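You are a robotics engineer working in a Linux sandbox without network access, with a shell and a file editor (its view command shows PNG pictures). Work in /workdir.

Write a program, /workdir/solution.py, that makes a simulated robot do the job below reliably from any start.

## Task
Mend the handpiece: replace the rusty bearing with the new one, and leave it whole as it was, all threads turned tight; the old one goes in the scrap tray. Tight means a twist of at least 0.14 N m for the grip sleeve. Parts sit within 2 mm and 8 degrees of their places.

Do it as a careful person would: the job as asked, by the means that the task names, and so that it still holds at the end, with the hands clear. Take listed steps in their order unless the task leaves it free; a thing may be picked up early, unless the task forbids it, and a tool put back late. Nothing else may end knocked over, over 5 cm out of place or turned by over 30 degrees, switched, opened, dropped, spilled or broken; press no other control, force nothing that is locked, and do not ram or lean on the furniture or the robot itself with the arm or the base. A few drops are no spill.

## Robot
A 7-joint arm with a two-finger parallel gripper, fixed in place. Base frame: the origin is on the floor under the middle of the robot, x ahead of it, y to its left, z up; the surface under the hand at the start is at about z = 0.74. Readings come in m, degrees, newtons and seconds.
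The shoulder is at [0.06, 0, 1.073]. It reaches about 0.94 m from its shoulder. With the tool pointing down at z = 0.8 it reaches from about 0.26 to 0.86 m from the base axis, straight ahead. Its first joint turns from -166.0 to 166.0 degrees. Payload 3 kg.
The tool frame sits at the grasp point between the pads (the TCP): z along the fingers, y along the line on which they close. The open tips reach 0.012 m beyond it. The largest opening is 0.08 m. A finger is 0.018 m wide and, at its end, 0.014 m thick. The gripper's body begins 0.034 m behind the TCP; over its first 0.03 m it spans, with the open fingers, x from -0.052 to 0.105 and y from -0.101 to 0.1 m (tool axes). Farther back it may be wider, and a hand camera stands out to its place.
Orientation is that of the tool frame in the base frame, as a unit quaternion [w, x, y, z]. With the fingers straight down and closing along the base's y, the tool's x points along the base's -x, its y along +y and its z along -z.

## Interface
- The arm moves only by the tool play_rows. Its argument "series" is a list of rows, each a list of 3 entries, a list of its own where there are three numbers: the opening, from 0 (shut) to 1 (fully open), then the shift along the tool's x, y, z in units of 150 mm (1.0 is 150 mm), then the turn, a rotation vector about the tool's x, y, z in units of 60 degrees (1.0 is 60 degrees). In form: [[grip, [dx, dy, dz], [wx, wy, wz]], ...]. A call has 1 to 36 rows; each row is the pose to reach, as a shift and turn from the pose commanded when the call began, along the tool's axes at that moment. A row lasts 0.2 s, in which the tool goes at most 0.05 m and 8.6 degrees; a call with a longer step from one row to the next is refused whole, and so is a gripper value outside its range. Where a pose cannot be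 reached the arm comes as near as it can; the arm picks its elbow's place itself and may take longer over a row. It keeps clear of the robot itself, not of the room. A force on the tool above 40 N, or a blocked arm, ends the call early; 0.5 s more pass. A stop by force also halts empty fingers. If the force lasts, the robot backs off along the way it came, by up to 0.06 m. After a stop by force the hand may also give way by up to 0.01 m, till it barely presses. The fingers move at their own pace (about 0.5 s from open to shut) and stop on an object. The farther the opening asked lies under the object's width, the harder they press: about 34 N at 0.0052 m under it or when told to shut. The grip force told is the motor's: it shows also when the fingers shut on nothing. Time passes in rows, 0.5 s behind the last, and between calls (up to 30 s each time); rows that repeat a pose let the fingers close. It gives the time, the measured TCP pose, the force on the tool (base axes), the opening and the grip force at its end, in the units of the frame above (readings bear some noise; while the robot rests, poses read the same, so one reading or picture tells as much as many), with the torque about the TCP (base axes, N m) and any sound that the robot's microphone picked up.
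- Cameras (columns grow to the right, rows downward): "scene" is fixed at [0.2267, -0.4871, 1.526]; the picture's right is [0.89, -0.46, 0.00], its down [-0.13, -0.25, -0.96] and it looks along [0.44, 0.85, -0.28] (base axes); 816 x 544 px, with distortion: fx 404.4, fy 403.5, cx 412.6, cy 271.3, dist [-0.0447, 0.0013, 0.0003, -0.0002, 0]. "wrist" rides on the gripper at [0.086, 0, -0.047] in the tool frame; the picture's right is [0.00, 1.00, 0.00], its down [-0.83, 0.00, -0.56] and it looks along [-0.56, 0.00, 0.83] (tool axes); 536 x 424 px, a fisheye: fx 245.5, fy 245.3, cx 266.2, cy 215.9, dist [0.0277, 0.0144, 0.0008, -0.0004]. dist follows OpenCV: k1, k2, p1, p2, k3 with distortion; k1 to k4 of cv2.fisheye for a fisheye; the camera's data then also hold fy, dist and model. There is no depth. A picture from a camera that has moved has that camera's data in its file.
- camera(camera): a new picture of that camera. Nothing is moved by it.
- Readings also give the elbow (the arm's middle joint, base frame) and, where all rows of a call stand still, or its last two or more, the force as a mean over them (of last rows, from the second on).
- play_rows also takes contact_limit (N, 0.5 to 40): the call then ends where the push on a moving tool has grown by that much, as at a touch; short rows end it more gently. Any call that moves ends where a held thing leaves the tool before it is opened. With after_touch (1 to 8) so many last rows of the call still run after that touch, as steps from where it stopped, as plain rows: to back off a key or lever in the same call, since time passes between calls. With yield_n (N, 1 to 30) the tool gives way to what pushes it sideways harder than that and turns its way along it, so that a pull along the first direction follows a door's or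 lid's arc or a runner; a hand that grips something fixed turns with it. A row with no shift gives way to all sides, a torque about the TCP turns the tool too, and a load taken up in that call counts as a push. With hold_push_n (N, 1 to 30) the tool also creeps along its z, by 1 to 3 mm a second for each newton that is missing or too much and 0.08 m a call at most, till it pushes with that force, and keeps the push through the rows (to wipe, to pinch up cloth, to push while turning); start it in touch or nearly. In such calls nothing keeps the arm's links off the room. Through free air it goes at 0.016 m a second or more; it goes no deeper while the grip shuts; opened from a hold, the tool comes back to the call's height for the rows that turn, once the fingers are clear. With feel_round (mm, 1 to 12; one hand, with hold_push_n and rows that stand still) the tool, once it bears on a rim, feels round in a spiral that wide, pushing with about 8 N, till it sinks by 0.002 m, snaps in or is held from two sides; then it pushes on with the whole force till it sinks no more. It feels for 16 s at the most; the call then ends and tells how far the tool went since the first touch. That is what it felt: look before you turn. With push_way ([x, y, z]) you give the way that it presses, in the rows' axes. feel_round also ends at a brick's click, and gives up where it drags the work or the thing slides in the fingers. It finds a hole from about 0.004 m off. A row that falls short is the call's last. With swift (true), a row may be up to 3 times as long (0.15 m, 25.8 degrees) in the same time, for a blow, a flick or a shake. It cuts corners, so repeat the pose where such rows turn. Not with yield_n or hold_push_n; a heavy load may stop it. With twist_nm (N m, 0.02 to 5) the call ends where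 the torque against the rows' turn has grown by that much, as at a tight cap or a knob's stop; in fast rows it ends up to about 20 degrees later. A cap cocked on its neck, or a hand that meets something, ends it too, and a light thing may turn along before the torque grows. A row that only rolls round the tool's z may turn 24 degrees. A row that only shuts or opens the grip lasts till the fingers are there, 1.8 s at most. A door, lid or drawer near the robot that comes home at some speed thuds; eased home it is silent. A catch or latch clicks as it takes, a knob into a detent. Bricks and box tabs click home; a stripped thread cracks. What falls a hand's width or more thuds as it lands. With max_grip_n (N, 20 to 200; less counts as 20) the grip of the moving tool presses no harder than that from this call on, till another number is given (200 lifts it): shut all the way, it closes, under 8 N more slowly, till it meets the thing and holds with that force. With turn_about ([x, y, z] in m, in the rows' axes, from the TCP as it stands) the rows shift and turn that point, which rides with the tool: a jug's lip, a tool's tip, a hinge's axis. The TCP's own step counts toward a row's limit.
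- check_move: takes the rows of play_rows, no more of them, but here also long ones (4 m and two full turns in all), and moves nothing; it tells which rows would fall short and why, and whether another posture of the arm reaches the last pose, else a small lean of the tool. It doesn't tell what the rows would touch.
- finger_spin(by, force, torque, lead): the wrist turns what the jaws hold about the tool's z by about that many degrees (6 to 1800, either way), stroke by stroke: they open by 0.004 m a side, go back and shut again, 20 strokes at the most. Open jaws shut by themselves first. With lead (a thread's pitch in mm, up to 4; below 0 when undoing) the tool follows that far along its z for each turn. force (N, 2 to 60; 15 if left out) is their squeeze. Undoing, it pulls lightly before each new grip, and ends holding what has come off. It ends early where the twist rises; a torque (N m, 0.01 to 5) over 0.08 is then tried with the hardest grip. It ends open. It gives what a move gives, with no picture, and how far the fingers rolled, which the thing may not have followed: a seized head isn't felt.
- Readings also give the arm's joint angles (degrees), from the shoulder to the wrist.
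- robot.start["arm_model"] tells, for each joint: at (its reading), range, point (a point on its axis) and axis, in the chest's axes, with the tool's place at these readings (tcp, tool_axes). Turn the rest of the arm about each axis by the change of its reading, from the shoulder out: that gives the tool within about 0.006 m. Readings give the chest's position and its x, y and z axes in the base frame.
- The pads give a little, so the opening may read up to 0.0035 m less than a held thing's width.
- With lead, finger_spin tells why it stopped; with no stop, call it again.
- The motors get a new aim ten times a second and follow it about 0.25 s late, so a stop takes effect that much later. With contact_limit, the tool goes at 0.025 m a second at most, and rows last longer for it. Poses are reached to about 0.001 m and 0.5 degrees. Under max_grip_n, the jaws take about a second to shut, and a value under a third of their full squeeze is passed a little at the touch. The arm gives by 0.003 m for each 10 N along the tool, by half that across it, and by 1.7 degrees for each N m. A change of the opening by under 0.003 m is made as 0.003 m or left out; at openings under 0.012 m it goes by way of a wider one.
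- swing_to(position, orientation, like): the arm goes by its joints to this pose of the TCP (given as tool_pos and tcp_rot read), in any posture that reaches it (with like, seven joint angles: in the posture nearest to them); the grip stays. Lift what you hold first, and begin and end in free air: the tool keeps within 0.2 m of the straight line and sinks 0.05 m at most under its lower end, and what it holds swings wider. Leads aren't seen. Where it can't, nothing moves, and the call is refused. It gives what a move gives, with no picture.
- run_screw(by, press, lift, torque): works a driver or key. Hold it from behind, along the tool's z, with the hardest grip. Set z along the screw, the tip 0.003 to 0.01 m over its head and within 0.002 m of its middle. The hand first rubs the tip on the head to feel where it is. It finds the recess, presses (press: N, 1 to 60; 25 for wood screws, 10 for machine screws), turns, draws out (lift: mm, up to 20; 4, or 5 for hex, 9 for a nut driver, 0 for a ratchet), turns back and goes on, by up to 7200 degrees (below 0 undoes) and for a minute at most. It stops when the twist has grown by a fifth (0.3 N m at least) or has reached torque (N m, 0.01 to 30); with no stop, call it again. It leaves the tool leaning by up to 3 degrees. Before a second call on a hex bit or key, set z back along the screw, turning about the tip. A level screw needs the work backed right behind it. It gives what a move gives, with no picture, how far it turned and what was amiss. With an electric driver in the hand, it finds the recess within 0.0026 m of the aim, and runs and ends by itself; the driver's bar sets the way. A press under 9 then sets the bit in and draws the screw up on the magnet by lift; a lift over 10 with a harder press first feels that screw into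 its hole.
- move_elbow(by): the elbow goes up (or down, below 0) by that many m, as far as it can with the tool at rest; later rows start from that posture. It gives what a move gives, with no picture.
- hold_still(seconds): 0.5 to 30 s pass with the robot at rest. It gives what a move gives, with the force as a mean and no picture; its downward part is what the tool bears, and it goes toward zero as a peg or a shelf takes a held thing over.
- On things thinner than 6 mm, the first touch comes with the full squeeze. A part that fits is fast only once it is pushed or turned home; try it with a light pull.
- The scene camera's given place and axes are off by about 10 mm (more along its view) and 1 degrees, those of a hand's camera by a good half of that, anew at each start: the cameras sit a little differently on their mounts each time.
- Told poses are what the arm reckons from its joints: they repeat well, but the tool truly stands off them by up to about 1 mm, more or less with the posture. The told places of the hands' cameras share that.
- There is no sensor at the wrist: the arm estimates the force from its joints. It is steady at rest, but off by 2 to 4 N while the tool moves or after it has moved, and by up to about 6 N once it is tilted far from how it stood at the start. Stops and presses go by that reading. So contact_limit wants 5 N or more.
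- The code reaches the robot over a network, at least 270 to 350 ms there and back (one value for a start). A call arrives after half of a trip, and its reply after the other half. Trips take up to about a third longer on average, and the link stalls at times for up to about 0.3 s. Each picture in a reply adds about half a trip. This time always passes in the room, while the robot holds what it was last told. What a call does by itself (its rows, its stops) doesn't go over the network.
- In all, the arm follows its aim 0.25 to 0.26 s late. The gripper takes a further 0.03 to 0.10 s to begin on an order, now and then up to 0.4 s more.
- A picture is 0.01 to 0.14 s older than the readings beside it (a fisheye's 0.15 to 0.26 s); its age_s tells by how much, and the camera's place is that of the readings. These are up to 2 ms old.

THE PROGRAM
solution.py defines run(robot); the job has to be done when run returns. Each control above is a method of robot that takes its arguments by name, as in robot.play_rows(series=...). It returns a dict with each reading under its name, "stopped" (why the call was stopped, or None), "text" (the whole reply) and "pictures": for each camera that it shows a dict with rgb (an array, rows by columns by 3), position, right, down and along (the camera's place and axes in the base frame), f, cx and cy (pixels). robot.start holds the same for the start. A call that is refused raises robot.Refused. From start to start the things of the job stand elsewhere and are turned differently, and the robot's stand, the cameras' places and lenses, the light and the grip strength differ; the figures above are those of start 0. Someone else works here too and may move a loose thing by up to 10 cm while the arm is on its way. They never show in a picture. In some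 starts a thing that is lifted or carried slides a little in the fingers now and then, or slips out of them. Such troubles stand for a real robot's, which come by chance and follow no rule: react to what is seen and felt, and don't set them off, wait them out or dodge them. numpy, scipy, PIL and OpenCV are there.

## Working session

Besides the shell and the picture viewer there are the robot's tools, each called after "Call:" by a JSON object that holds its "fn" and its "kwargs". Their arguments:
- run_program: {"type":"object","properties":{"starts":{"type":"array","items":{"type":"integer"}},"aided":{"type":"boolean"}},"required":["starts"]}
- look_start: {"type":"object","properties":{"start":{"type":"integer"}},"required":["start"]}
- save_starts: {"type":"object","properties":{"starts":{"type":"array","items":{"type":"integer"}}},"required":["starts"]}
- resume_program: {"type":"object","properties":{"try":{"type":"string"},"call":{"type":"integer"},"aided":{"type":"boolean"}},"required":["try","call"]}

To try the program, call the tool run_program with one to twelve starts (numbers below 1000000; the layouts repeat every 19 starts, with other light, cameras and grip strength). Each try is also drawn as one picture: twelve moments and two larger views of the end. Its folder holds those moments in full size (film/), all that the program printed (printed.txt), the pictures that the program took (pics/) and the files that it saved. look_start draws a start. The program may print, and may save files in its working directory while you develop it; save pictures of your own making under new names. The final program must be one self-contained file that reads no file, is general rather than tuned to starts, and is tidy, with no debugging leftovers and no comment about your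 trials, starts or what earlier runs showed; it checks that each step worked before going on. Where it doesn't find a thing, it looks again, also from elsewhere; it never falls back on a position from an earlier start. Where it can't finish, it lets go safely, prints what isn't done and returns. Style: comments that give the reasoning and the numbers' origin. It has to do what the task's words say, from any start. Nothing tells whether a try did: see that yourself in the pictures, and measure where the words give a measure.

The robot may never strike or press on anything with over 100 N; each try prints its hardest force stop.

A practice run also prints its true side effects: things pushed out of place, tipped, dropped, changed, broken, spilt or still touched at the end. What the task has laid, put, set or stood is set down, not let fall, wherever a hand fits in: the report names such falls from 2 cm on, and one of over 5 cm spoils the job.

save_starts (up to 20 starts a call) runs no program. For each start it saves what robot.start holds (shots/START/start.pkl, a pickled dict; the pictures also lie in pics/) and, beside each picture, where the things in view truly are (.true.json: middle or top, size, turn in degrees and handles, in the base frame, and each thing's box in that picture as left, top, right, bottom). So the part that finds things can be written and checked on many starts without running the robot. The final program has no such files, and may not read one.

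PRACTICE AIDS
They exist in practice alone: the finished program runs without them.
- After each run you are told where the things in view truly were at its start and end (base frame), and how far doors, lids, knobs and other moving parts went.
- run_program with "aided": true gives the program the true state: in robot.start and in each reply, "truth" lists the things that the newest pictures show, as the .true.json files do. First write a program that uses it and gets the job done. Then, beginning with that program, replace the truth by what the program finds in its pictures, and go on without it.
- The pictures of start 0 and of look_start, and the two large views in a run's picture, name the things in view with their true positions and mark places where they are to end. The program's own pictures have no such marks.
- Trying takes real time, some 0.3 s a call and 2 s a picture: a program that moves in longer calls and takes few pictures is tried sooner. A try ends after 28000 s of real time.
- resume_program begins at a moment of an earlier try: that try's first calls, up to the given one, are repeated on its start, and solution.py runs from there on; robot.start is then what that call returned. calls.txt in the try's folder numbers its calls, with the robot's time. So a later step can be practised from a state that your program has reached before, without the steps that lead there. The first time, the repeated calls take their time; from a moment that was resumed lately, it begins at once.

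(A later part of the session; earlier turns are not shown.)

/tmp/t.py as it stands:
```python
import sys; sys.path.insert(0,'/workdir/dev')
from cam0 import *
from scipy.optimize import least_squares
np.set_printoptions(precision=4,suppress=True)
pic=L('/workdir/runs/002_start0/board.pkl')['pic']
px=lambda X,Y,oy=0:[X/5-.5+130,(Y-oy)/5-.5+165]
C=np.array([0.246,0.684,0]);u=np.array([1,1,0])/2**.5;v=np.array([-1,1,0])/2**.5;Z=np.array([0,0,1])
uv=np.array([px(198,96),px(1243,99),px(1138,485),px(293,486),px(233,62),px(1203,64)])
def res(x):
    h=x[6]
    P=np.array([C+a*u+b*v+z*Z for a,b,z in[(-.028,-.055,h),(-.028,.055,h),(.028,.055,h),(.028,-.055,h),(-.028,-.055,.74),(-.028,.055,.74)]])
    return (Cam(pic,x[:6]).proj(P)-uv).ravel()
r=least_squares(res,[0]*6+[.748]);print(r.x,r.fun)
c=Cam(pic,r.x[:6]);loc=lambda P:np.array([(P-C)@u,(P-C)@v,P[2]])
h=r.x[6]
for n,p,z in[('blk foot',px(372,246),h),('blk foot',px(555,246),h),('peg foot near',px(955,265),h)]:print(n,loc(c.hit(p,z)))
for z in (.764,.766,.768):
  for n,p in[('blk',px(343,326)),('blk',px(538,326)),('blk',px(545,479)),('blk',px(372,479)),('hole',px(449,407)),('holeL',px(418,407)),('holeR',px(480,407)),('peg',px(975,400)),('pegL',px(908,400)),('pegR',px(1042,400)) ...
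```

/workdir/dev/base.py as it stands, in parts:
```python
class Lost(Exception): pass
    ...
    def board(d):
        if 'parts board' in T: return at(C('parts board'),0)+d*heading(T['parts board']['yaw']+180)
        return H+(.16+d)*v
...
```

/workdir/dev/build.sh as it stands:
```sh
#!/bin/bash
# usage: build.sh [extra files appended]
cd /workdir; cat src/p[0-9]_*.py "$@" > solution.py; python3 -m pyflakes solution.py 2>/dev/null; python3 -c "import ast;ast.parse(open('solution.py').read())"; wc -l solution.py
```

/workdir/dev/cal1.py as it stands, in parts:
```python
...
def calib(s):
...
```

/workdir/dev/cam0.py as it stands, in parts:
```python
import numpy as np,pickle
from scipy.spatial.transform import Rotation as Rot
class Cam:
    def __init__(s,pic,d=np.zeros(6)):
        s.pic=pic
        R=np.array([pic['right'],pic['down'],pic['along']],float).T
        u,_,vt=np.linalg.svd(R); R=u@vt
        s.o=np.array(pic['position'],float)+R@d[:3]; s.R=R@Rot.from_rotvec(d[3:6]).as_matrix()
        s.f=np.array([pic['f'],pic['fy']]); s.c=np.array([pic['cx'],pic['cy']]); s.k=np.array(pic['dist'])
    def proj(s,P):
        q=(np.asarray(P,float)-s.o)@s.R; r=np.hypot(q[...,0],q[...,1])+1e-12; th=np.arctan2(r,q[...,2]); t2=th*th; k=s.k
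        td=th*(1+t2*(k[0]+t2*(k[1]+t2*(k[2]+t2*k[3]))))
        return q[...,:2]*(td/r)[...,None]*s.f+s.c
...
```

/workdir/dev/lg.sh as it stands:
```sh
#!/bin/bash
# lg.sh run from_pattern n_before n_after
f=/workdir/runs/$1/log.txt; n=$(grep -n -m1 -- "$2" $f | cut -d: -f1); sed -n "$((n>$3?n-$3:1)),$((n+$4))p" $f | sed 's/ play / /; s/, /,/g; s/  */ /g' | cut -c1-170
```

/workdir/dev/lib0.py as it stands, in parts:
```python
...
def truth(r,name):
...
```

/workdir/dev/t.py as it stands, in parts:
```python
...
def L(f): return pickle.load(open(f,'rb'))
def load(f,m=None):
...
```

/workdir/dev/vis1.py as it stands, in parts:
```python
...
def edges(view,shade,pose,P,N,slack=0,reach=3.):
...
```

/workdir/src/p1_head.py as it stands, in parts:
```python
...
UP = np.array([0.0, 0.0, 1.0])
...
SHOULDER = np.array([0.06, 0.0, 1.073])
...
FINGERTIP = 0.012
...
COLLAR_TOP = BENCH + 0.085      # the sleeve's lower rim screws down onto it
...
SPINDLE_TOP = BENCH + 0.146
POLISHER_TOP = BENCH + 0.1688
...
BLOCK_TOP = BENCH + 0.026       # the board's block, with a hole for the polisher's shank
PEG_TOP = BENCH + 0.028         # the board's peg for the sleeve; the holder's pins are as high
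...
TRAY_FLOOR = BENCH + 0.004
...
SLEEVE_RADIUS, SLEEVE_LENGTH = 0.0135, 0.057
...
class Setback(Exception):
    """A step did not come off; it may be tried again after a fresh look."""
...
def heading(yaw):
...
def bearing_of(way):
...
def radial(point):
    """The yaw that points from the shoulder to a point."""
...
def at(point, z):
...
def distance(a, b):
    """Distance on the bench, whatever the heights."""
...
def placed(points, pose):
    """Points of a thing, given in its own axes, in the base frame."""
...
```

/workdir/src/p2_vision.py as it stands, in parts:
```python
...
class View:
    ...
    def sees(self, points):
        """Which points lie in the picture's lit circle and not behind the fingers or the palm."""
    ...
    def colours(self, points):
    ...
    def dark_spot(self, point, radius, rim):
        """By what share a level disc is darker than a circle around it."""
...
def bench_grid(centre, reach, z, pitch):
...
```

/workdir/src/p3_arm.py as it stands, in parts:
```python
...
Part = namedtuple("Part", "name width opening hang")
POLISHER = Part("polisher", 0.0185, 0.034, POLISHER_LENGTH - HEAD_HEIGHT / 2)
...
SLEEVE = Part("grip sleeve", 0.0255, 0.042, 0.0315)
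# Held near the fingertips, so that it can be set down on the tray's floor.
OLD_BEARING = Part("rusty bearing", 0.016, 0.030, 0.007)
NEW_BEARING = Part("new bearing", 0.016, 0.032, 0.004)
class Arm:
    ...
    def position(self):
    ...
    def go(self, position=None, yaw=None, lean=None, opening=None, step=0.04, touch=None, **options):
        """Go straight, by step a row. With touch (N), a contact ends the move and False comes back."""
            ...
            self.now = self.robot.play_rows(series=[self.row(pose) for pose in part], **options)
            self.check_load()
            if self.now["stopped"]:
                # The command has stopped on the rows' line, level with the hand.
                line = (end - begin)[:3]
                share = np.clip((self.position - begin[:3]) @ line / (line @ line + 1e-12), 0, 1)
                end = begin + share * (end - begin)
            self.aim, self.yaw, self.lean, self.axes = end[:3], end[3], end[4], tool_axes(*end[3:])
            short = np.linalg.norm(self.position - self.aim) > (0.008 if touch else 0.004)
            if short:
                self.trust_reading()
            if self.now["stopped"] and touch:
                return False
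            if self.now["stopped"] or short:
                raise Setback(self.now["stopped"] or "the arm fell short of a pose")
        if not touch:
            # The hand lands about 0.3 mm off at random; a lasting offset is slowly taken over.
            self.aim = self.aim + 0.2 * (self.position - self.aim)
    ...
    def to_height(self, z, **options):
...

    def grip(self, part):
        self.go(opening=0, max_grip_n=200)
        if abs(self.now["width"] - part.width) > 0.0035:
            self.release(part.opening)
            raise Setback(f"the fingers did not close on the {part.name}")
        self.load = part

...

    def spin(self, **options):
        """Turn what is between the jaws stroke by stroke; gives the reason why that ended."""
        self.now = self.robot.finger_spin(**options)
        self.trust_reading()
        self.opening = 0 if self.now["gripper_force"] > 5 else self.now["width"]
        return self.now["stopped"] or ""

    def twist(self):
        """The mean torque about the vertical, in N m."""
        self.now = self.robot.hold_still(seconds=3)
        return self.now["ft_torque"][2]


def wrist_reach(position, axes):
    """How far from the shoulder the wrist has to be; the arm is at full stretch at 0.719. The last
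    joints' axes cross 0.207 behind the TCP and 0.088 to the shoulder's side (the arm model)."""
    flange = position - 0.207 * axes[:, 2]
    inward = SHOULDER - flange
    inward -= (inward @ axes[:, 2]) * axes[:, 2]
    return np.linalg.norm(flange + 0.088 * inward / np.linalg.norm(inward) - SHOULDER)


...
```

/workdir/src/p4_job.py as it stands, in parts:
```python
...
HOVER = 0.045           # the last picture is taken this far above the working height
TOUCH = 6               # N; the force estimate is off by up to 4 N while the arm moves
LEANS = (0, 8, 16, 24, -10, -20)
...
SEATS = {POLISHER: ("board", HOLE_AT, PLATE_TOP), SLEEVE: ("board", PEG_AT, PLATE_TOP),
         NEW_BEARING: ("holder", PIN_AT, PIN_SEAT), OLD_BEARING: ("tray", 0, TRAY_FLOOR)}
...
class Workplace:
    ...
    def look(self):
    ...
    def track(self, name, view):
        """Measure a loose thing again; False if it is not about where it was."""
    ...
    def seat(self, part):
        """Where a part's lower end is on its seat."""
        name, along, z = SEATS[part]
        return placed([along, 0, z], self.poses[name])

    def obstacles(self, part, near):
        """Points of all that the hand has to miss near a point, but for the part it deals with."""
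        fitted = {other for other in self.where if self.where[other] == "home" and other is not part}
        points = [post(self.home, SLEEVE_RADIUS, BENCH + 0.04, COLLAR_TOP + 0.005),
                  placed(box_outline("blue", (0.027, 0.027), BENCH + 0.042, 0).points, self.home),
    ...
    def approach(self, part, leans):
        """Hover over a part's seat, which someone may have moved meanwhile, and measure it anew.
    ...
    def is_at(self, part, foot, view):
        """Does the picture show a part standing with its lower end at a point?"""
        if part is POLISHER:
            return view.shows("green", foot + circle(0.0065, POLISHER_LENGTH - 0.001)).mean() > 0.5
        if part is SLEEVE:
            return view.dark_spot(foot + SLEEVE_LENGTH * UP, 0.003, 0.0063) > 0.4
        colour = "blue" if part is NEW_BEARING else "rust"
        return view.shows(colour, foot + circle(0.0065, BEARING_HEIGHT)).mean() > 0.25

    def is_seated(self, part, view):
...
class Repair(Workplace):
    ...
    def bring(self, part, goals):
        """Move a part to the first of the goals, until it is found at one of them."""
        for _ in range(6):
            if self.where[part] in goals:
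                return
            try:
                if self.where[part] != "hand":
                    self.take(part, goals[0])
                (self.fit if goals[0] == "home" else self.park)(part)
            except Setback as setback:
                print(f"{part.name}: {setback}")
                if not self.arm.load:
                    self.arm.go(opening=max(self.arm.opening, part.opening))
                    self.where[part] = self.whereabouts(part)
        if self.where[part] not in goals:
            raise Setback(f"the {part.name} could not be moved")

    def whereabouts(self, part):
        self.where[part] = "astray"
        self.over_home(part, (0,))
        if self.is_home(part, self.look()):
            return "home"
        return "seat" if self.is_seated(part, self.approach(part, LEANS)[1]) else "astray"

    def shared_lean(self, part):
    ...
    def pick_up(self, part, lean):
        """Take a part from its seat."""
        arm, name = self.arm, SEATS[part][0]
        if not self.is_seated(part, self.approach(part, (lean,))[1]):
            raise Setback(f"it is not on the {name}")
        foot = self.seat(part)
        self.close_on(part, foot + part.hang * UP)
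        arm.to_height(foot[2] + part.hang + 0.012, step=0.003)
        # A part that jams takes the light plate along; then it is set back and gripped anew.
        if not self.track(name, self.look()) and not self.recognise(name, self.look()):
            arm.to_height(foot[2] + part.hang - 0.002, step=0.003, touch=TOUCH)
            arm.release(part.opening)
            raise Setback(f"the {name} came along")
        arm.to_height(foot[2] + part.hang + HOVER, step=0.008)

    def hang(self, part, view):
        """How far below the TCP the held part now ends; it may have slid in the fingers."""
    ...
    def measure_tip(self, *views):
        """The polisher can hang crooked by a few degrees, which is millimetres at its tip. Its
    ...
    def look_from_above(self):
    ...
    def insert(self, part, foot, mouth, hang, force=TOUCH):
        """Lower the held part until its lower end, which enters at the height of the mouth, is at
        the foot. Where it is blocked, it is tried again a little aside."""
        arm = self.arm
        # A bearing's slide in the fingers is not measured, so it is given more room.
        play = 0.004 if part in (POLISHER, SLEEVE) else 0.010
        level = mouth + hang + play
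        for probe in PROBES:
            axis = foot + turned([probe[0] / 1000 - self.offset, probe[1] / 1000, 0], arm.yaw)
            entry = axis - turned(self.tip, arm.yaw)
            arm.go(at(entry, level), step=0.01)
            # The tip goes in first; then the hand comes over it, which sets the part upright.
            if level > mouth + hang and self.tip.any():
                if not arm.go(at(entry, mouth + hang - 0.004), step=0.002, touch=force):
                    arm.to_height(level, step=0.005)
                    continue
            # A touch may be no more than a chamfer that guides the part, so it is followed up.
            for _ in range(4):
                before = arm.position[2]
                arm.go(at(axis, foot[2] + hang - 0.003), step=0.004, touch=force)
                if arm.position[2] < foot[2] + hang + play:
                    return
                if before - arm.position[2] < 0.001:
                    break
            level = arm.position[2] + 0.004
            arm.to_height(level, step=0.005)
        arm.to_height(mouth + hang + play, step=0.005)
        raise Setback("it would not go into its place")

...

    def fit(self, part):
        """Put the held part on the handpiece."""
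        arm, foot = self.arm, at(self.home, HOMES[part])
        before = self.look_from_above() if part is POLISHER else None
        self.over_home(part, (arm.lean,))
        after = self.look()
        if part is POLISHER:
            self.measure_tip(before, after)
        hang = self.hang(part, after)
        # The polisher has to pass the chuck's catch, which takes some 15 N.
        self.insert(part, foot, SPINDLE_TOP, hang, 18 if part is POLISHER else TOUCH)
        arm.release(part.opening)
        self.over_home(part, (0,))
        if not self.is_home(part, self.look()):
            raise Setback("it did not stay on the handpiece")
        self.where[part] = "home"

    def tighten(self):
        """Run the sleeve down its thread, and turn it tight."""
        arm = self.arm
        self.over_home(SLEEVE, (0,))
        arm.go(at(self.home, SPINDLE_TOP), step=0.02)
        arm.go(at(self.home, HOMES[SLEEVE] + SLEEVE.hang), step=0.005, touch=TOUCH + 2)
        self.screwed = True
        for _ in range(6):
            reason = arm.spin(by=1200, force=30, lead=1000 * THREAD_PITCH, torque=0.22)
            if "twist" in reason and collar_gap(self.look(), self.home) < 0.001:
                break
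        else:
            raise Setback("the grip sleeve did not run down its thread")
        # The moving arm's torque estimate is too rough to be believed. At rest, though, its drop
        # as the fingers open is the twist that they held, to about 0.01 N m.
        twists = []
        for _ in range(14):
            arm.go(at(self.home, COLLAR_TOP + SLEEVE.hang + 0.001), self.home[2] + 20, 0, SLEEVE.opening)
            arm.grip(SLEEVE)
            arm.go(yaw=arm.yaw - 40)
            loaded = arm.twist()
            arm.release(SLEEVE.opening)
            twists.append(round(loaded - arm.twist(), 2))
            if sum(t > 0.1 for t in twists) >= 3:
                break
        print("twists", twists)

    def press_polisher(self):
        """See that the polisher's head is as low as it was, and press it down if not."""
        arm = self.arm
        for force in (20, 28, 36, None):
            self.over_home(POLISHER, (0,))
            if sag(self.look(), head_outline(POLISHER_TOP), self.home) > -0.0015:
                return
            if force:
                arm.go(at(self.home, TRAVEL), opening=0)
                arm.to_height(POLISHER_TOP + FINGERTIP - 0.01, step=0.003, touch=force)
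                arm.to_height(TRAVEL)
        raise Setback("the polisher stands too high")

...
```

```bash
cd /workdir && python3 - <<'E'
def rep(a,b):
    global s
    assert s.count(a)==1,(s.count(a),a)
    s=s.replace(a,b)
def between(a,b,new):
    global s
    i=s.index(a); j=s.index(b,i); s=s[:i]+new+s[j:]
p='src/p4_job.py'; s=open(p).read()
rep('''            return view.dark_spot(foot + SLEEVE_LENGTH * UP, 0.003, 0.0063) > 0.4
''','''            tops = bench_grid(foot, 0.003, foot[2] + SLEEVE_LENGTH, 0.0015).reshape(-1, 3)
            return max(view.dark_spot(top, 0.003, 0.0063) for top in tops) > 0.45    # its hole
''')
rep('''        name, along, z = SEATS[part]
        return placed([along, 0, z], self.poses[name])
''','''        name, along, z = SEATS[part]
        point = placed([along, 0, z], self.poses[name])
        if name == "tray":
            # Of a tray at the end of the arm's reach, the near half is used.
            point -= np.clip(distance(point, SHOULDER) - 0.80, 0, 0.012) * heading(radial(point))
        return point
''')
rep('''        return "seat" if self.is_seated(part, self.approach(part, LEANS)[1]) else "astray"
''','''        return "seat" if any(self.is_seated(part, view) for view in self.approach(part, LEANS)) else "astray"
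''')
rep('''        if not self.is_seated(part, self.approach(part, (lean,))[1]):
''','''        if not any(self.is_seated(part, view) for view in self.approach(part, (lean,))):
''')
rep('''                (self.fit if goals[0] == "home" else self.park)(part)
''','''                put = self.fit if goals[0] == "home" else self.scrap if part is OLD_BEARING else self.park
                put(part)
''')
between('            # The tip goes in first;','    def fit(self, part):','''            # The polisher's tip goes in first; then the hand comes over it and so sets it upright.
            if part is POLISHER and not arm.go(at(entry, mouth + hang - 0.005), step=0.002, touch=TOUCH + 2):
                arm.to_height(level, step=0.005)
                continue
            # A touch may be no more than a chamfer that guides the part, so it is followed up.
            for _ in range(4):
                before = arm.position[2]
                arm.go(at(axis, foot[2] + hang - 0.007), step=0.004, touch=force)
                short = arm.position[2] - foot[2] - hang
                if short < -0.005:
                    arm.to_height(mouth + hang + play, step=0.005)
                    raise Setback("there was nothing under it")
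                if short < play:
                    return
                if before - arm.position[2] < 0.001:
                    break
            level = mouth + hang + play if part is POLISHER else arm.position[2] + 0.004
            arm.to_height(level, step=0.005)
        arm.to_height(mouth + hang + play, step=0.005)
        raise Setback("it would not go into its place")

    def park(self, part):
        """Stand the held polisher or sleeve on the parts board."""
        arm = self.arm
        before = self.look_from_above()
        after, close = self.approach(part, (arm.lean,))
        if part is POLISHER:
            self.measure_tip(before, after)
        foot = self.seat(part)
        self.insert(part, foot, BLOCK_TOP if part is POLISHER else PEG_TOP, self.hang(part, close))
        arm.release(part.opening)
        arm.to_height(foot[2] + part.hang + HOVER + 0.02, step=0.015)
        view = self.look()
        self.track("board", view)
        if not self.is_seated(part, view):
            raise Setback("it did not stay on the board")
        self.where[part] = "seat"

    def scrap(self, part):
        """Lay the held bearing on the tray's floor. It need not stay level."""
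        arm = self.arm
        self.approach(part, LEANS)
        foot = self.seat(part)
        arm.go(foot + 0.025 * UP, step=0.02)
        arm.go(foot + (FINGERTIP - 0.006) * UP, step=0.003, touch=TOUCH)
        # Just off the floor, or the opening fingers would drag the tray along.
        arm.to_height(arm.position[2] + 0.0015)
        arm.release(part.opening)
        # So light a part can cling to a pad; then the fingers close on it again.
        arm.to_height(arm.aim[2] + 0.02, step=0.01)
        if arm.try_grip(part):
            raise Setback("it clung to a finger")
        if not self.is_seated(part, self.look_from_above()):
            raise Setback("it did not stay in the tray")
        self.where[part] = "seat"

''')
rep('''        # The polisher has to pass the chuck's catch, which takes some 15 N.
        self.insert(part, foot, SPINDLE_TOP, hang, 18 if part is POLISHER else TOUCH)
''','''        # The polisher has to pass the chuck's catch, which takes up to 20 N.
        self.insert(part, foot, SPINDLE_TOP, hang, 26 if part is POLISHER else TOUCH)
''')
between("        # The moving arm's torque estimate is too rough","    def press_polisher",'''        # The arm's torque estimate is off by some 0.1 N m. So the sleeve is also turned under the
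        # hardest grip until the pads slip on it, which takes about 0.3 N m.
        for _ in range(2):
            arm.go(at(self.home, COLLAR_TOP + SLEEVE.hang + 0.001), self.home[2] + 20, 0, SLEEVE.opening)
            arm.grip(SLEEVE)
            arm.go(yaw=arm.yaw - 40)
            arm.release(SLEEVE.opening)

''')
rep("for force in (20, 28, 36, None):","for force in (25, 32, 39, None):")
rep("arm.to_height(POLISHER_TOP + FINGERTIP - 0.01, step=0.003, touch=force)","arm.to_height(POLISHER_TOP + FINGERTIP - 0.012, step=0.003, touch=force)")
open(p,'w').write(s)

p='src/p3_arm.py'; s=open(p).read()
rep('''            short = np.linalg.norm(self.position - self.aim) > (0.008 if touch else 0.004)
''','''            # The arm gives by 0.3 mm for each newton, and may be pressing with up to the limit.
            short = np.linalg.norm(self.position - self.aim) > 0.004 + 0.0005 * (touch or 0)
''')
between('    def grip(self, part):','    def spin(','''    def try_grip(self, part):
        """Shut the fingers; they open again unless they have closed on that part's width."""
        self.go(opening=0, max_grip_n=200)
        if abs(self.now["width"] - part.width) > 0.0035:
            self.release(part.opening)
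        else:
            self.load = part
        return self.load is part

    def grip(self, part):
        if not self.try_grip(part):
            raise Setback(f"the fingers did not close on the {part.name}")

    def release(self, opening):
        """Open the fingers, after easing any push under which the hand would spring forward."""
        if np.linalg.norm(self.position - self.aim) > 0.0015:
            self.go(self.position)
        self.load = None
        self.go(opening=opening)

''')
between('\n    def twist(self):','\n\ndef wrist_reach','')
rep('''OLD_BEARING = Part("rusty bearing", 0.016, 0.030, 0.007)''','''OLD_BEARING = Part("rusty bearing", 0.016, 0.030, 0.011)''')
open(p,'w').write(s)
E
sed -n '/def spin/,/^def wrist_reach/p' src/p3_arm.py; dev/build.sh dev/debug.py
```

```text
    def spin(self, **options):
        """Turn what is between the jaws stroke by stroke; gives the reason why that ended."""
        self.now = self.robot.finger_spin(**options)
        self.trust_reading()
        self.opening = 0 if self.now["gripper_force"] > 5 else self.now["width"]
        return self.now["stopped"] or ""


def wrist_reach(position, axes):
1176 solution.py
```

Call:
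{"fn": "run_program", "kwargs": {"starts": [21,23,32,37,26,22,19,20]}}

```text
start 21: the program ran to its end; ended at 444 s after 161 calls; force stops 0; side effects: none; picture: runs/019_start21/film.png
truly, at the start (base frame, m): new bearing middle [0.76, -0.107, 0.765], turned -85.0 degrees; grip sleeve middle [0.808, 0.05, 0.853], turned -90.0 degrees; rubber polisher middle [0.808, 0.05, 0.892], turned -90.0 degrees; scrap tray top [0.91, -0.041, 0.744], turned -94.0 degrees
truly, at the end (base frame, m): grip sleeve middle [0.808, 0.05, 0.853], turned 92.0 degrees; rubber polisher middle [0.808, 0.05, 0.892], turned -90.0 degrees; rusty bearing middle [0.901, -0.042, 0.747], turned 80.0 degrees; scrap tray top [0.91, -0.041, 0.744], turned -94.0 degrees; scrap tray middle [0.91, -0.041, 0.751], turned -94.0 degrees; parts board middle [0.808, 0.21, 0.754], turned -90.0 degrees; bearing holder middle [0.762, -0.131, 0.753], turned -85.0 degrees; leaflet middle [1.114, -0.007, 0.873], turned -83.0 degrees
rusty bearing: it did not stay in the tray
The handpiece is mended.

start 23: the program ran to its end; ended at 585 s after 284 calls; force stops 0; side effects: none; picture: runs/019_start23/film.png
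truly, at the start (base frame, m): grip sleeve middle [0.395, 0.677, 0.853], turned -45.0 degrees; rubber polisher middle [0.395, 0.677, 0.892], turned -45.0 degrees; scrap tray top [0.543, 0.665, 0.744], turned 32.0 degrees
truly, at the end (base frame, m): grip sleeve middle [0.395, 0.677, 0.853], turned 1.0 degrees; rubber polisher middle [0.394, 0.678, 0.892], turned -45.0 degrees; rusty bearing middle [0.536, 0.657, 0.747], turned -25.0 degrees; scrap tray top [0.543, 0.665, 0.744], turned 32.0 degrees; scrap tray middle [0.543, 0.665, 0.751], turned 32.0 degrees; parts board middle [0.282, 0.79, 0.754], turned -45.0 degrees; bearing holder middle [0.504, 0.532, 0.753], turned -40.0 degrees; leaflet middle [0.655, 0.866, 0.873], turned -43.0 degrees
grip sleeve: it would not go into its place
grip sleeve: it would not go into its place
The handpiece is mended.

start 32: the program ran to its end; ended at 431 s after 158 calls; force stops 0; side effects: none; picture: runs/019_start32/film.png
truly, at the start (base frame, m): new bearing middle [0.562, -0.079, 0.765], turned -74.0 degrees; grip sleeve middle [0.608, 0.0, 0.853], turned -90.0 degrees; rubber polisher middle [0.608, 0.0, 0.892], turned -90.0 degrees; scrap tray top [0.705, -0.029, 0.744], turned -105.0 degrees
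truly, at the end (base frame, m): grip sleeve middle [0.608, 0.0, 0.853], turned 93.0 degrees; rubber polisher middle [0.608, 0.0, 0.892], turned -90.0 degrees; rusty bearing middle [0.706, -0.028, 0.747], turned 70.0 degrees; scrap tray top [0.705, -0.029, 0.744], turned -105.0 degrees; scrap tray middle [0.705, -0.029, 0.751], turned -105.0 degrees; bearing holder middle [0.569, -0.102, 0.753], turned -74.0 degrees; parts board middle [0.608, 0.16, 0.754], turned -90.0 degrees; leaflet middle [0.926, -0.051, 0.873], turned -94.0 degrees
rusty bearing: it did not stay in the tray
The handpiece is mended.

start 37: the program ran to its end; ended at 446 s after 165 calls; force stops 0; side effects: none; picture: runs/019_start37/film.png
truly, at the start (base frame, m): new bearing middle [0.464, 0.506, 0.765], turned -17.0 degrees; grip sleeve middle [0.43, 0.642, 0.853], turned -45.0 degrees; rubber polisher middle [0.43, 0.642, 0.892], turned -45.0 degrees; scrap tray top [0.542, 0.63, 0.744], turned -81.0 degrees
truly, at the end (base frame, m): grip sleeve middle [0.43, 0.642, 0.853], turned -1.0 degrees; rubber polisher middle [0.43, 0.642, 0.892], turned -45.0 degrees; rusty bearing middle [0.546, 0.63, 0.747], turned 95.0 degrees; scrap tray top [0.542, 0.63, 0.744], turned -81.0 degrees; scrap tray middle [0.542, 0.63, 0.751], turned -81.0 degrees; bearing holder middle [0.487, 0.499, 0.753], turned -17.0 degrees; parts board middle [0.317, 0.755, 0.754], turned -45.0 degrees; leaflet middle [0.686, 0.813, 0.873], turned -34.0 degrees
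rusty bearing: it did not stay in the tray
The handpiece is mended.

start 26: the program ran to its end; ended at 558 s after 159 calls; force stops 0; side effects: none; picture: runs/019_start26/film.png
truly, at the start (base frame, m): new bearing middle [0.51, -0.038, 0.765], turned -62.0 degrees; grip sleeve middle [0.608, 0.0, 0.853], turned -90.0 degrees; rubber polisher middle [0.608, 0.0, 0.892], turned -90.0 degrees; scrap tray top [0.635, -0.171, 0.744], turned -87.0 degrees
truly, at the end (base frame, m): grip sleeve middle [0.608, 0.0, 0.853], turned -48.0 degrees; rubber polisher middle [0.608, 0.0, 0.892], turned -90.0 degrees; rusty bearing middle [0.634, -0.171, 0.747], turned -90.0 degrees; scrap tray top [0.635, -0.171, 0.744], turned -87.0 degrees; bearing holder middle [0.521, -0.059, 0.753], turned -62.0 degrees; parts board middle [0.608, 0.16, 0.754], turned -90.0 degrees; leaflet middle [0.857, -0.086, 0.873], turned -87.0 degrees; scrap tray middle [0.635, -0.171, 0.751], turned -87.0 degrees
grip sleeve: it did not come off its thread
The handpiece is mended.

start 22: the program ran to its end; ended at 404 s after 147 calls; force stops 0; side effects: none; picture: runs/019_start22/film.png
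truly, at the start (base frame, m): new bearing middle [0.468, 0.454, 0.765], turned -19.0 degrees; grip sleeve middle [0.395, 0.607, 0.853], turned -45.0 degrees; rubber polisher middle [0.395, 0.607, 0.892], turned -45.0 degrees; scrap tray top [0.591, 0.547, 0.744], turned -55.0 degrees
truly, at the end (base frame, m): grip sleeve middle [0.395, 0.607, 0.853], turned 136.0 degrees; rubber polisher middle [0.395, 0.607, 0.892], turned -45.0 degrees; rusty bearing middle [0.592, 0.548, 0.747], turned -5.0 degrees; scrap tray top [0.591, 0.547, 0.744], turned -55.0 degrees; leaflet middle [0.437, 0.81, 0.873], turned -41.0 degrees; parts board middle [0.281, 0.721, 0.754], turned -45.0 degrees; bearing holder middle [0.491, 0.446, 0.753], turned -19.0 degrees; scrap tray middle [0.591, 0.547, 0.751], turned -55.0 degrees
The handpiece is mended.

start 19: the program ran to its end; ended at 411 s after 148 calls; force stops 0; side effects: none; picture: runs/019_start19/film.png
truly, at the start (base frame, m): new bearing middle [0.417, 0.454, 0.765], turned -42.0 degrees; grip sleeve middle [0.359, 0.571, 0.853], turned -45.0 degrees; rubber polisher middle [0.359, 0.571, 0.892], turned -45.0 degrees; scrap tray top [0.52, 0.527, 0.744], turned -49.0 degrees; bearing holder middle [0.435, 0.438, 0.753], turned -42.0 degrees
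truly, at the end (base frame, m): grip sleeve middle [0.359, 0.571, 0.853], turned 134.0 degrees; rubber polisher middle [0.359, 0.572, 0.892], turned -45.0 degrees; rusty bearing middle [0.52, 0.527, 0.747], turned -11.0 degrees; scrap tray top [0.521, 0.528, 0.744], turned -49.0 degrees; leaflet middle [0.539, 0.733, 0.873], turned -45.0 degrees; bearing holder middle [0.435, 0.438, 0.753], turned -42.0 degrees; parts board middle [0.247, 0.683, 0.754], turned -45.0 degrees; scrap tray middle [0.521, 0.528, 0.751], turned -49.0 degrees
The handpiece is mended.

start 20: the program ran to its end; ended at 436 s after 161 calls; force stops 0; side effects: none; picture: runs/019_start20/film.png
truly, at the start (base frame, m): new bearing middle [0.541, 0.376, 0.765], turned -38.0 degrees; grip sleeve middle [0.43, 0.501, 0.853], turned -45.0 degrees; rubber polisher middle [0.43, 0.501, 0.892], turned -45.0 degrees; scrap tray top [0.634, 0.432, 0.744], turned -43.0 degrees
truly, at the end (base frame, m): grip sleeve middle [0.43, 0.501, 0.853], turned 137.0 degrees; rubber polisher middle [0.43, 0.5, 0.892], turned -45.0 degrees; rusty bearing middle [0.632, 0.432, 0.747], turned -45.0 degrees; scrap tray top [0.634, 0.432, 0.744], turned -43.0 degrees; parts board middle [0.317, 0.613, 0.754], turned -45.0 degrees; leaflet middle [0.602, 0.688, 0.873], turned -44.0 degrees; bearing holder middle [0.56, 0.361, 0.753], turned -38.0 degrees; scrap tray middle [0.634, 0.432, 0.751], turned -43.0 degrees
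rusty bearing: it did not stay in the tray
The handpiece is mended.
```

```bash
cd /workdir; echo == 26; grep -n "spin\|unscrew" runs/019_start26/log.txt | sed 's/ play / /; s/, /,/g; s/  */ /g' | cut -c1-200; echo == 23; dev/lg.sh 019_start23 "is_seated \['polisher'\] True" 0 60 | grep -v "travel\|stance" | cut -c1-130
```

```text
== 26
53: 60.1 take/take_off/unscrew [0.6087,-0.0002,0.8859] y0 l0 F [-0.3,-1.0,0.8] T 0.08 w 0.0423 0.0 J3 -3 
54: 62.4 take/take_off/unscrew [0.6081,-0.0004,0.8563] y0 l0 F [-1.6,-0.9,0.6] T 0.11 w 0.0423 0.1 J3 -3 8 
55: 135.2 take_off/unscrew/spin fing [0.6075,-0.0002,0.8595] y-129 l1 F [0.0,-0.1,-0.5] T 0.05 w 0.0406 0.2 J3 44 ['fingers rolled: -951.0']
56: 200.8 take_off/unscrew/spin fing [0.6084,-0.0007,0.8639] y-231 l1 F [-0.6,0.2,-0.1] T 0.11 w 0.04 0.0 J3 58 ['fingers rolled: -420.0']
57: 265.0 take_off/unscrew/spin fing [0.6064,-0.0002,0.8984] y-213 l2 F [-1.1,0.4,0.4] T 0.18 w 0.0 29.1 J3 49 the grip shut on nothing ['fingers rolled: -591.0']
58: 267.3 take_off/unscrew/spin fing [0.6064,-0.0002,0.8984] y-213 l2 F [-0.9,0.7,0.4] T 0.19 w 0.0 28.5 J3 49 the jaws are shut,and hold nothing ['fingers rolled: 0.0']
59: 269.7 take_off/unscrew/spin fing [0.6064,-0.0002,0.8984] y-213 l2 F [-0.9,0.6,0.4] T 0.19 w 0.0 28.8 J3 49 the jaws are shut,and hold nothing ['fingers rolled: 0.0']
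71: 282.3 take/take_off/unscrew [0.6073,0.0001,0.8859] y0 l0 F [0.8,-0.4,0.1] T 0.19 w 0.0418 0.2 J3 31 
72: 284.6 take/take_off/unscrew [0.6074,-0.0002,0.8565] y0 l0 F [-0.7,-0.9,1.1] T 0.18 w 0.0418 0.2 J3 28 8 
73: 294.3 take_off/unscrew/spin fing [0.6084,0.0006,0.8617] y-130 l0 F [0.4,0.2,-0.8] T 0.04 w 0.0255 37.2 J3 63 it has come off its thread and is still held ['fingers rolled: -230.0']
74: 295.6 unscrew/grip/try_grip [0.6084,0.0007,0.8616] y-130 l0 F [0.1,0.3,-1.0] T 0.04 w 0.0255 37.2 J3 63 
171: 482.8 tighten/spin fing [0.608,0.0002,0.8575] y-100 l1 F [-0.6,-0.5,0.0] T 0.05 w 0.0394 0.0 J3 -11 ['fingers rolled: 1000.0']
172: 505.7 tighten/spin fing [0.6074,-0.0009,0.8574] y59 l1 F [-0.2,-0.7,0.1] T 0.15 w 0.0394 0.0 J3 -4 the twist at the wrist rose to the torque asked for ['fingers rolled: 69.0']
== 23
 > is_seated ['polisher'] True
 > shared_lean ['grip sleeve'] 16
 pic 011_bring-take-take_off 
 57.6 take/take_off/unscrew [0.3951,0.6769,0.8856] y45 l0 F [-1.1,1.7,3.5] T -0.07 w 0.0423 0.1 J3 -2 
 59.8 take/take_off/unscrew [0.3953,0.6767,0.8559] y45 l0 F [-0.3,3.5,2.2] T -0.02 w 0.0423 0.0 J3 -1 8 
 132.4 take_off/unscrew/spin fing [0.3947,0.6772,0.8596] y-85 l1 F [1.1,1.4,1.4] T -0.11 w 0.0406 0.0 J3 42 ['fingers rolled: -951
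 150.0 take_off/unscrew/spin fing [0.395,0.6765,0.865] y-85 l0 F [-0.3,1.1,-0.2] T -0.07 w 0.0255 39.2 J3 42 it has come off its t
 151.2 unscrew/grip/try_grip [0.395,0.6765,0.8661] y-85 l0 F [0.5,1.5,0.0] T -0.07 w 0.0255 39.1 J3 42 
 153.0 bring/take/take_off [0.3949,0.6766,0.8607] y-85 l0 F [-0.1,2.1,0.3] T -0.07 w 0.0255 39.3 J3 42 6 row 5: touch; the command
 154.4 take/take_off/release [0.3949,0.6766,0.8607] y-85 l0 F [-0.2,2.1,0.3] T -0.06 w 0.0416 0.1 J3 42 
 165.5 bring/take/take_off [0.3951,0.6767,0.874] y45 l16 F [-0.7,2.3,2.9] T -0.05 w 0.0416 0.2 J3 2 
 167.1 take/take_off/close_on [0.3954,0.6765,0.859] y45 l16 F [0.7,2.6,2.7] T 0.01 w 0.0416 0.0 J3 2 8 
 168.5 close_on/grip/try_grip [0.3947,0.6772,0.8593] y45 l16 F [-0.6,4.4,2.4] T 0.04 w 0.0255 38.9 J3 2 
 171.3 bring/take/take_off [0.395,0.6763,0.9253] y45 l16 F [1.4,0.1,0.7] T 0.04 w 0.0252 38.7 J3 3 
 172.4 bring/park/look_from_above [0.3948,0.6764,0.9401] y45 l16 F [2.7,0.0,-0.7] T 0.09 w 0.0252 38.8 J3 3 
 pic 012_bring-park-look_from_above 
 pic 013_bring-park-approach 
 177.5 bring/park/approach [0.2634,0.8084,0.826] y-265 l16 F [2.0,3.5,1.3] T 0.08 w 0.0252 39.1 J3 18 
 pic 014_bring-park-approach 
 > sag [] -0.007200000000000054
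 179.5 bring/park/insert [0.2629,0.8084,0.7971] y-265 l16 F [1.7,2.9,2.7] T 0.16 w 0.0252 38.7 J3 18 
 181.6 bring/park/insert [0.2632,0.8087,0.7816] y-265 l16 F [0.6,2.0,2.9] T 0.15 w 0.0252 38.9 J3 17 6 row 7: touch; the commanded
 183.0 bring/park/insert [0.2633,0.8086,0.7816] y-265 l16 F [0.4,2.7,2.2] T 0.15 w 0.0252 39.0 J3 17 6 row 3: touch; the commanded
 184.2 bring/park/insert [0.2633,0.8087,0.7854] y-265 l16 F [0.3,3.0,0.0] T 0.08 w 0.0252 39.1 J3 17 
 185.3 bring/park/insert [0.2631,0.8097,0.7854] y-265 l16 F [1.2,1.6,1.1] T 0.1 w 0.0252 38.9 J3 17 
 186.8 bring/park/insert [0.2633,0.8102,0.7816] y-265 l16 F [-0.3,2.0,2.0] T 0.01 w 0.0252 39.6 J3 17 6 row 4: touch; the commande
 188.2 bring/park/insert [0.2633,0.81,0.7816] y-265 l16 F [0.2,2.3,2.1] T 0.06 w 0.0252 39.2 J3 17 6 row 3: touch; the commanded p
 189.4 bring/park/insert [0.263,0.8091,0.7859] y-265 l16 F [0.1,2.5,0.2] T 0.01 w 0.0252 39.5 J3 17 
 190.6 bring/park/insert [0.2632,0.8071,0.7849] y-265 l16 F [1.1,2.7,0.6] T 0.06 w 0.0252 39.3 J3 17 
 192.0 bring/park/insert [0.2634,0.8074,0.7816] y-265 l16 F [1.4,1.4,1.6] T 0.1 w 0.0252 39.1 J3 17 6 row 3: touch; the commanded 
 193.3 bring/park/insert [0.2636,0.8077,0.7816] y-265 l16 F [1.8,1.6,2.1] T 0.12 w 0.0252 39.0 J3 17 6 row 3: touch; the commanded
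 194.5 bring/park/insert [0.2632,0.8076,0.7856] y-265 l16 F [1.0,2.0,-0.8] T 0.12 w 0.0252 38.7 J3 17 
 195.7 bring/park/insert [0.2625,0.8077,0.7856] y-265 l16 F [1.3,1.7,-0.7] T 0.13 w 0.0252 39.3 J3 17 
 197.1 bring/park/insert [0.2615,0.8091,0.7813] y-265 l16 F [2.3,1.0,2.4] T 0.18 w 0.0252 39.0 J3 17 6 row 3: touch; the commanded
 198.4 bring/park/insert [0.2622,0.8093,0.7814] y-265 l16 F [1.3,1.0,2.9] T 0.13 w 0.0252 39.1 J3 17 6 row 3: touch; the commanded
 199.6 bring/park/insert [0.2624,0.8081,0.7856] y-265 l16 F [1.0,2.1,1.4] T 0.09 w 0.0252 39.5 J3 17 
 200.8 bring/park/insert [0.2636,0.8089,0.7851] y-265 l16 F [1.0,1.7,2.0] T 0.05 w 0.0252 38.5 J3 17 
 202.2 bring/park/insert [0.2635,0.8092,0.7813] y-265 l16 F [0.8,0.4,3.8] T 0.13 w 0.0252 38.7 J3 17 6 row 3: touch; the commanded
 203.6 bring/park/insert [0.2638,0.8094,0.7813] y-265 l16 F [1.3,0.5,2.7] T 0.09 w 0.0252 39.0 J3 17 6 row 3: touch; the commanded
 204.8 bring/park/insert [0.2636,0.8094,0.7852] y-265 l16 F [-0.1,1.2,0.9] T 0.08 w 0.0252 38.8 J3 17 
 206.0 bring/park/insert [0.2625,0.8108,0.7849] y-265 l16 F [0.0,1.1,1.5] T 0.09 w 0.0252 38.7 J3 17 
 207.5 bring/park/insert [0.262,0.8107,0.7813] y-265 l16 F [0.4,2.6,2.4] T 0.1 w 0.0252 39.4 J3 17 6 row 4: touch; the commanded p
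 208.9 bring/park/insert [0.2623,0.8108,0.7813] y-265 l16 F [0.4,1.7,1.6] T 0.07 w 0.0252 38.3 J3 17 6 row 3: touch; the commanded
 210.1 bring/park/insert [0.2619,0.8107,0.7844] y-265 l16 F [0.4,2.8,0.3] T 0.05 w 0.0252 38.6 J3 17 
 211.2 bring/park/insert [0.2642,0.8066,0.7852] y-265 l16 F [0.9,1.6,1.3] T 0.09 w 0.0252 39.1 J3 17 
 212.8 bring/park/insert [0.2644,0.8072,0.7811] y-265 l16 F [2.4,2.2,2.6] T 0.18 w 0.0252 38.9 J3 17 6 row 4: touch; the commanded
 214.1 bring/park/insert [0.2646,0.8074,0.7811] y-265 l16 F [2.2,1.9,2.5] T 0.1 w 0.0252 39.2 J3 17 6 row 3: touch; the commanded 
 215.3 bring/park/insert [0.2641,0.8066,0.7851] y-265 l16 F [1.1,3.2,0.9] T -0.01 w 0.0252 38.7 J3 17 
 216.5 bring/park/insert [0.2642,0.8098,0.7848] y-265 l16 F [1.9,2.2,1.0] T 0.02 w 0.0252 38.8 J3 17 
 218.1 bring/park/insert [0.2633,0.8116,0.781] y-265 l16 F [1.9,2.3,1.6] T 0.04 w 0.0252 38.9 J3 17 6 row 4: touch; the commanded 
 219.5 bring/park/insert [0.264,0.811,0.7811] y-265 l16 F [1.5,3.1,2.3] T 0.04 w 0.0252 39.6 J3 17 6 row 3: touch; the commanded p
 220.7 bring/park/insert [0.2634,0.8104,0.785] y-265 l16 F [-0.2,2.1,0.7] T 0.03 w 0.0252 39.2 J3 17 
```

```bash
cd /workdir && ls runs/019_start*/*scrap-look_from* ; grep -c "" runs/019_start23/log.txt; grep -n "sag\|pic.*\(fit\|park\)" runs/019_start23/log.txt | tr '\n' ' ' | sed 's/  */ /g' | cut -c1-1500
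```

```text
runs/019_start19/019_bring-scrap-look_from_above.pkl
runs/019_start20/019_bring-scrap-look_from_above.pkl
runs/019_start21/019_bring-scrap-look_from_above.pkl
runs/019_start22/019_bring-scrap-look_from_above.pkl
runs/019_start23/025_bring-scrap-look_from_above.pkl
runs/019_start26/021_bring-scrap-look_from_above.pkl
runs/019_start32/019_bring-scrap-look_from_above.pkl
runs/019_start37/019_bring-scrap-look_from_above.pkl
343
23: > sag [] -9.71445146547012e-17 29: pic 007_bring-park-look_from_above 32: pic 008_bring-park-approach 34: pic 009_bring-park-approach 35: > sag [] 0.0005999999999998992 37: > sag [] -0.00020000000000009593 39: > sag [] -0.00020000000000009593 45: pic 010_bring-park 68: pic 012_bring-park-look_from_above 71: pic 013_bring-park-approach 73: pic 014_bring-park-approach 74: > sag [] -0.007200000000000054 129: pic 015_bring-park-look_from_above 132: pic 016_bring-park-approach 134: pic 017_bring-park-approach 135: > sag [] -0.007200000000000054 190: pic 018_bring-park-look_from_above 193: pic 019_bring-park-approach 195: pic 020_bring-park-approach 196: > sag [] -0.007000000000000055 213: pic 021_bring-park 255: pic 029_bring-fit 262: pic 030_bring-fit 279: pic 034_bring-fit 280: > sag [] -0.0044000000000000705 287: pic 035_bring-fit 319: pic 040_bring-fit-look_from_above 322: pic 041_bring-fit 323: > sag [] -0.00020000000000009593 325: > sag [] -0.00020000000000009593 327: > sag [] -0.00020000000000009593 336: pic 042_bring-fit 341: > sag [] 0.00039999999999990044 
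```

```bash
cd /workdir && python3 dev/v.py 5 1.2 130,0,410,330 019_start23:12,13,14,21,34 019_start21:19 019_start32:19 019_start37:19 019_start20:19 019_start22:19
```

```text
(no output)
```

View /tmp/m.png

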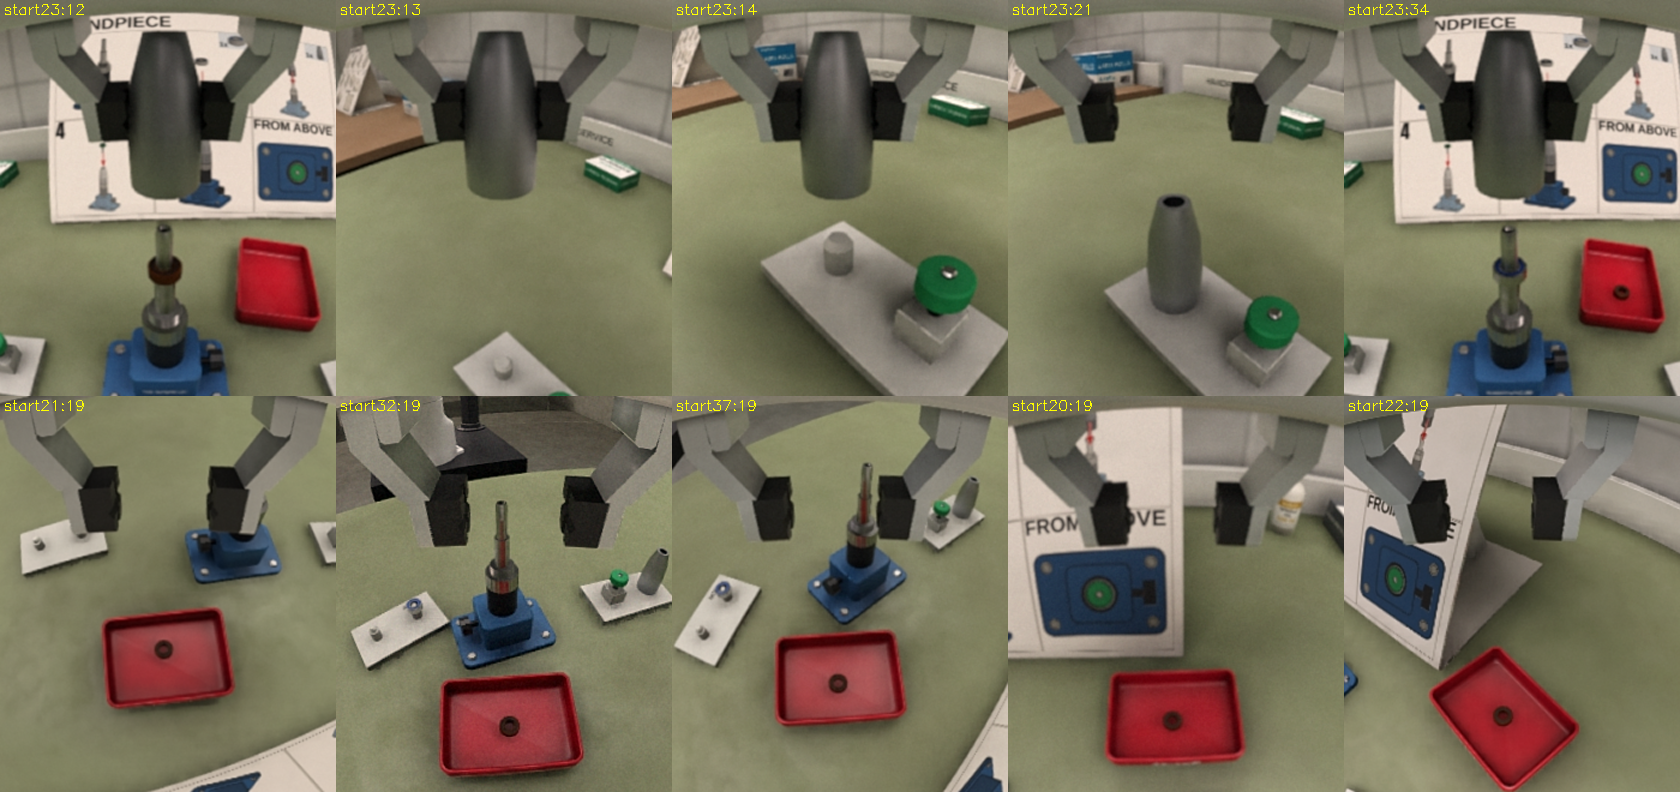

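```bash
cd /workdir && cat > /tmp/f.py <<'E'
def sleeve_sag(view, foot):
    """How far the held sleeve has slid down from a point: the rims of both its ends are edges."""
    facing = heading(bearing_of(view.eye - foot) + np.arange(-40, 41, 10))
    rims = foot + np.vstack([0.0125 * facing, SLEEVE_LENGTH * UP - 0.0075 * facing])
    drops = np.arange(-0.005, 0.018, 0.0002)
    above, below = (view.colours(rims - (drops + half)[:, None, None] * UP) for half in (-0.0008, 0.0008))
    return drops[np.sqrt(abs(above - below).sum(axis=-1)).mean(axis=1).argmax()]
E
cat > /tmp/a.py <<'E'
exec(open('/workdir/dev/t.py').read()); exec(open('/tmp/f.py').read())
C=L('/tmp/calib.pkl')
for r in sorted(glob.glob('runs/012_*')+glob.glob('runs/01[469]_*')):
    out=[]; tr=[]
    for f in sorted(glob.glob(f'{r}/*.pkl')):
        d=L(f); w=d['reading']['width']
        v=None
        if abs(w-0.0255)<0.001 and d['reading']['gripper_force']>10:
            v=load(f,C[r[5:]][0][:6] if r[5:] in C else None)
            if distance(v.tcp,d['home'])<0.01 and v.tcp[2]<0.9 if 'home' in d else False: continue
            foot=v.tcp-0.0315*UP; t=v.truth.get('grip sleeve')
            out.append('%.1f'%(1e3*sleeve_sag(v,foot))+('(%.1f)'%(1e3*(foot[2]-t['centre'][2]+0.0285)) if t else ''))
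        if 'poses' in d and 'tray' in d['poses'] and d['reading']['tool_pos'][2]>0.93:
            v=v or load(f)
            floor = placed(np.stack(np.broadcast_arrays(np.arange(-0.046, 0.047, 0.001)[:, None],np.arange(-0.031, 0.032, 0.001), TRAY_FLOOR + 0.005), axis=-1),d['poses']['tray'])
            if distance(v.tcp,d['poses']['tray'])<0.02 or 'press' in f:
                c=v.colours(floor); red=c[...,0]-c[...,1]; s=v.sees(floor)
                tr.append('%s:%d/%d'%(f.split('/')[-1][1:3]+('P' if 'press' in f else ''),((red<0.5*np.median(red))&s).sum(),100*s.mean()))
    print(r[5:],' '.join(out[:9]),'|',' '.join(tr[:6]))
E
python3 /tmp/a.py
```

```text
Traceback (most recent call last):
  File "/tmp/a.py", line 6, in <module>
    d=L(f); w=d['reading']['width']
              ~~~~~~~~~~~~^^^^^^^^^
KeyError: 'width'
```

```bash
cd /workdir && sed -i "s/d=L(f); w=d\['reading'\]\['width'\]/d=L(f); d['reading']={**d.get('now',{}),**d['reading']}; w=d['reading']['width']/" /tmp/a.py && python3 /tmp/a.py
```

```text
012_start10 1.2(0.0) 1.2(0.3) 0.8(1.2) -0.2(0.5) 0.8(0.8) 1.8(1.2) 1.4(1.3) 1.4(1.6) 1.2(1.6) | 
012_start13 1.8(0.9) 8.0(7.1) 6.6(7.2) 6.8(6.8) 7.6(7.5) 1.8(1.4) 5.2(5.6) 5.8(5.8) 5.2(5.2) | 
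012_start15 1.2(0.6) 1.6(1.0) 1.4(1.3) 1.4(0.9) -0.4(1.5) 0.4(0.3) 0.4(0.5) 0.4(0.2) 1.0(1.1) | 
012_start17 2.0(0.2) 8.4(6.9) 7.4(6.7) 8.4(6.8) 8.2(6.5) 1.6(2.0) 1.4(1.6) 2.0(1.7) 1.6(1.1) | 
012_start2 2.0(0.9) 1.8(1.6) 1.2(1.1) 1.4(1.1) 1.2(0.8) | 
012_start4 1.0(0.9) -0.0(1.9) 0.8(2.4) 1.0(3.2) 1.0(2.8) 1.0(3.4) -2.2(0.8) -1.4(1.2) -1.4(0.2) | 
012_start7 1.4(1.5) 1.2(0.7) 0.8(1.2) 0.8(1.3) 1.0(1.4) 1.2(1.9) 1.0(1.7) 1.6(2.1) 1.6(2.1) | 
012_start9 2.6(2.4) 2.6(2.3) 2.4(2.0) 2.4(2.4) 2.4(2.3) 1.4(0.6) 1.2(0.7) 1.4(1.3) 1.2(0.8) | 
014_start7 1.0 1.2 1.6 0.8 0.6 | 19:4/100 24:0/100 27:226/100 47P:263/100
016_start13 -0.0 0.2 1.0 -4.2 -0.6 | 18:5/100 39P:1874/100
016_start18 -0.0 -0.0 3.2 3.6 3.6 | 18:0/100
016_start2 -1.0 -0.2 -0.2 | 18:0/100
016_start3 1.8 1.6 1.6 1.2 1.2 | 18:0/100 22:0/100 26:0/100 47P:216/100
016_start4 -2.2 -2.4 -2.6 | 18:1/100
016_start5 5.2 5.2 5.2 -0.6 -0.2 | 18:0/100 39P:215/100
019_start19 0.6 0.2 1.2 1.4 1.2 | 17:0/100 19:207/100 37P:229/100
019_start20 -0.6 0.4 1.0 -0.0 0.4 | 17:0/100 19:188/100 21:200/100 40P:198/100
019_start21 -0.2 -0.0 -0.2 -0.0 -0.0 | 17:0/100 19:182/100 21:189/100 41P:227/100
019_start22 1.2 0.4 0.2 -0.0 -0.0 | 17:0/100 19:201/100 37P:225/100
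019_start23 -0.2 -0.2 -0.2 -1.6 -1.8 -1.6 -2.4 -2.8 -2.6 | 23:0/100 25:205/100 43P:213/100
019_start26 -3.0 -3.0 -3.2 0.4 -0.0 | 19:0/100 21:189/100 39P:205/100
019_start32 0.2 -0.0 0.2 0.4 0.6 | 17:2/100 19:205/100 21:207/100 40P:2457/100
019_start37 0.2 -0.6 -0.4 -1.0 -1.2 | 17:0/100 19:181/100 21:182/100 40P:217/100
```

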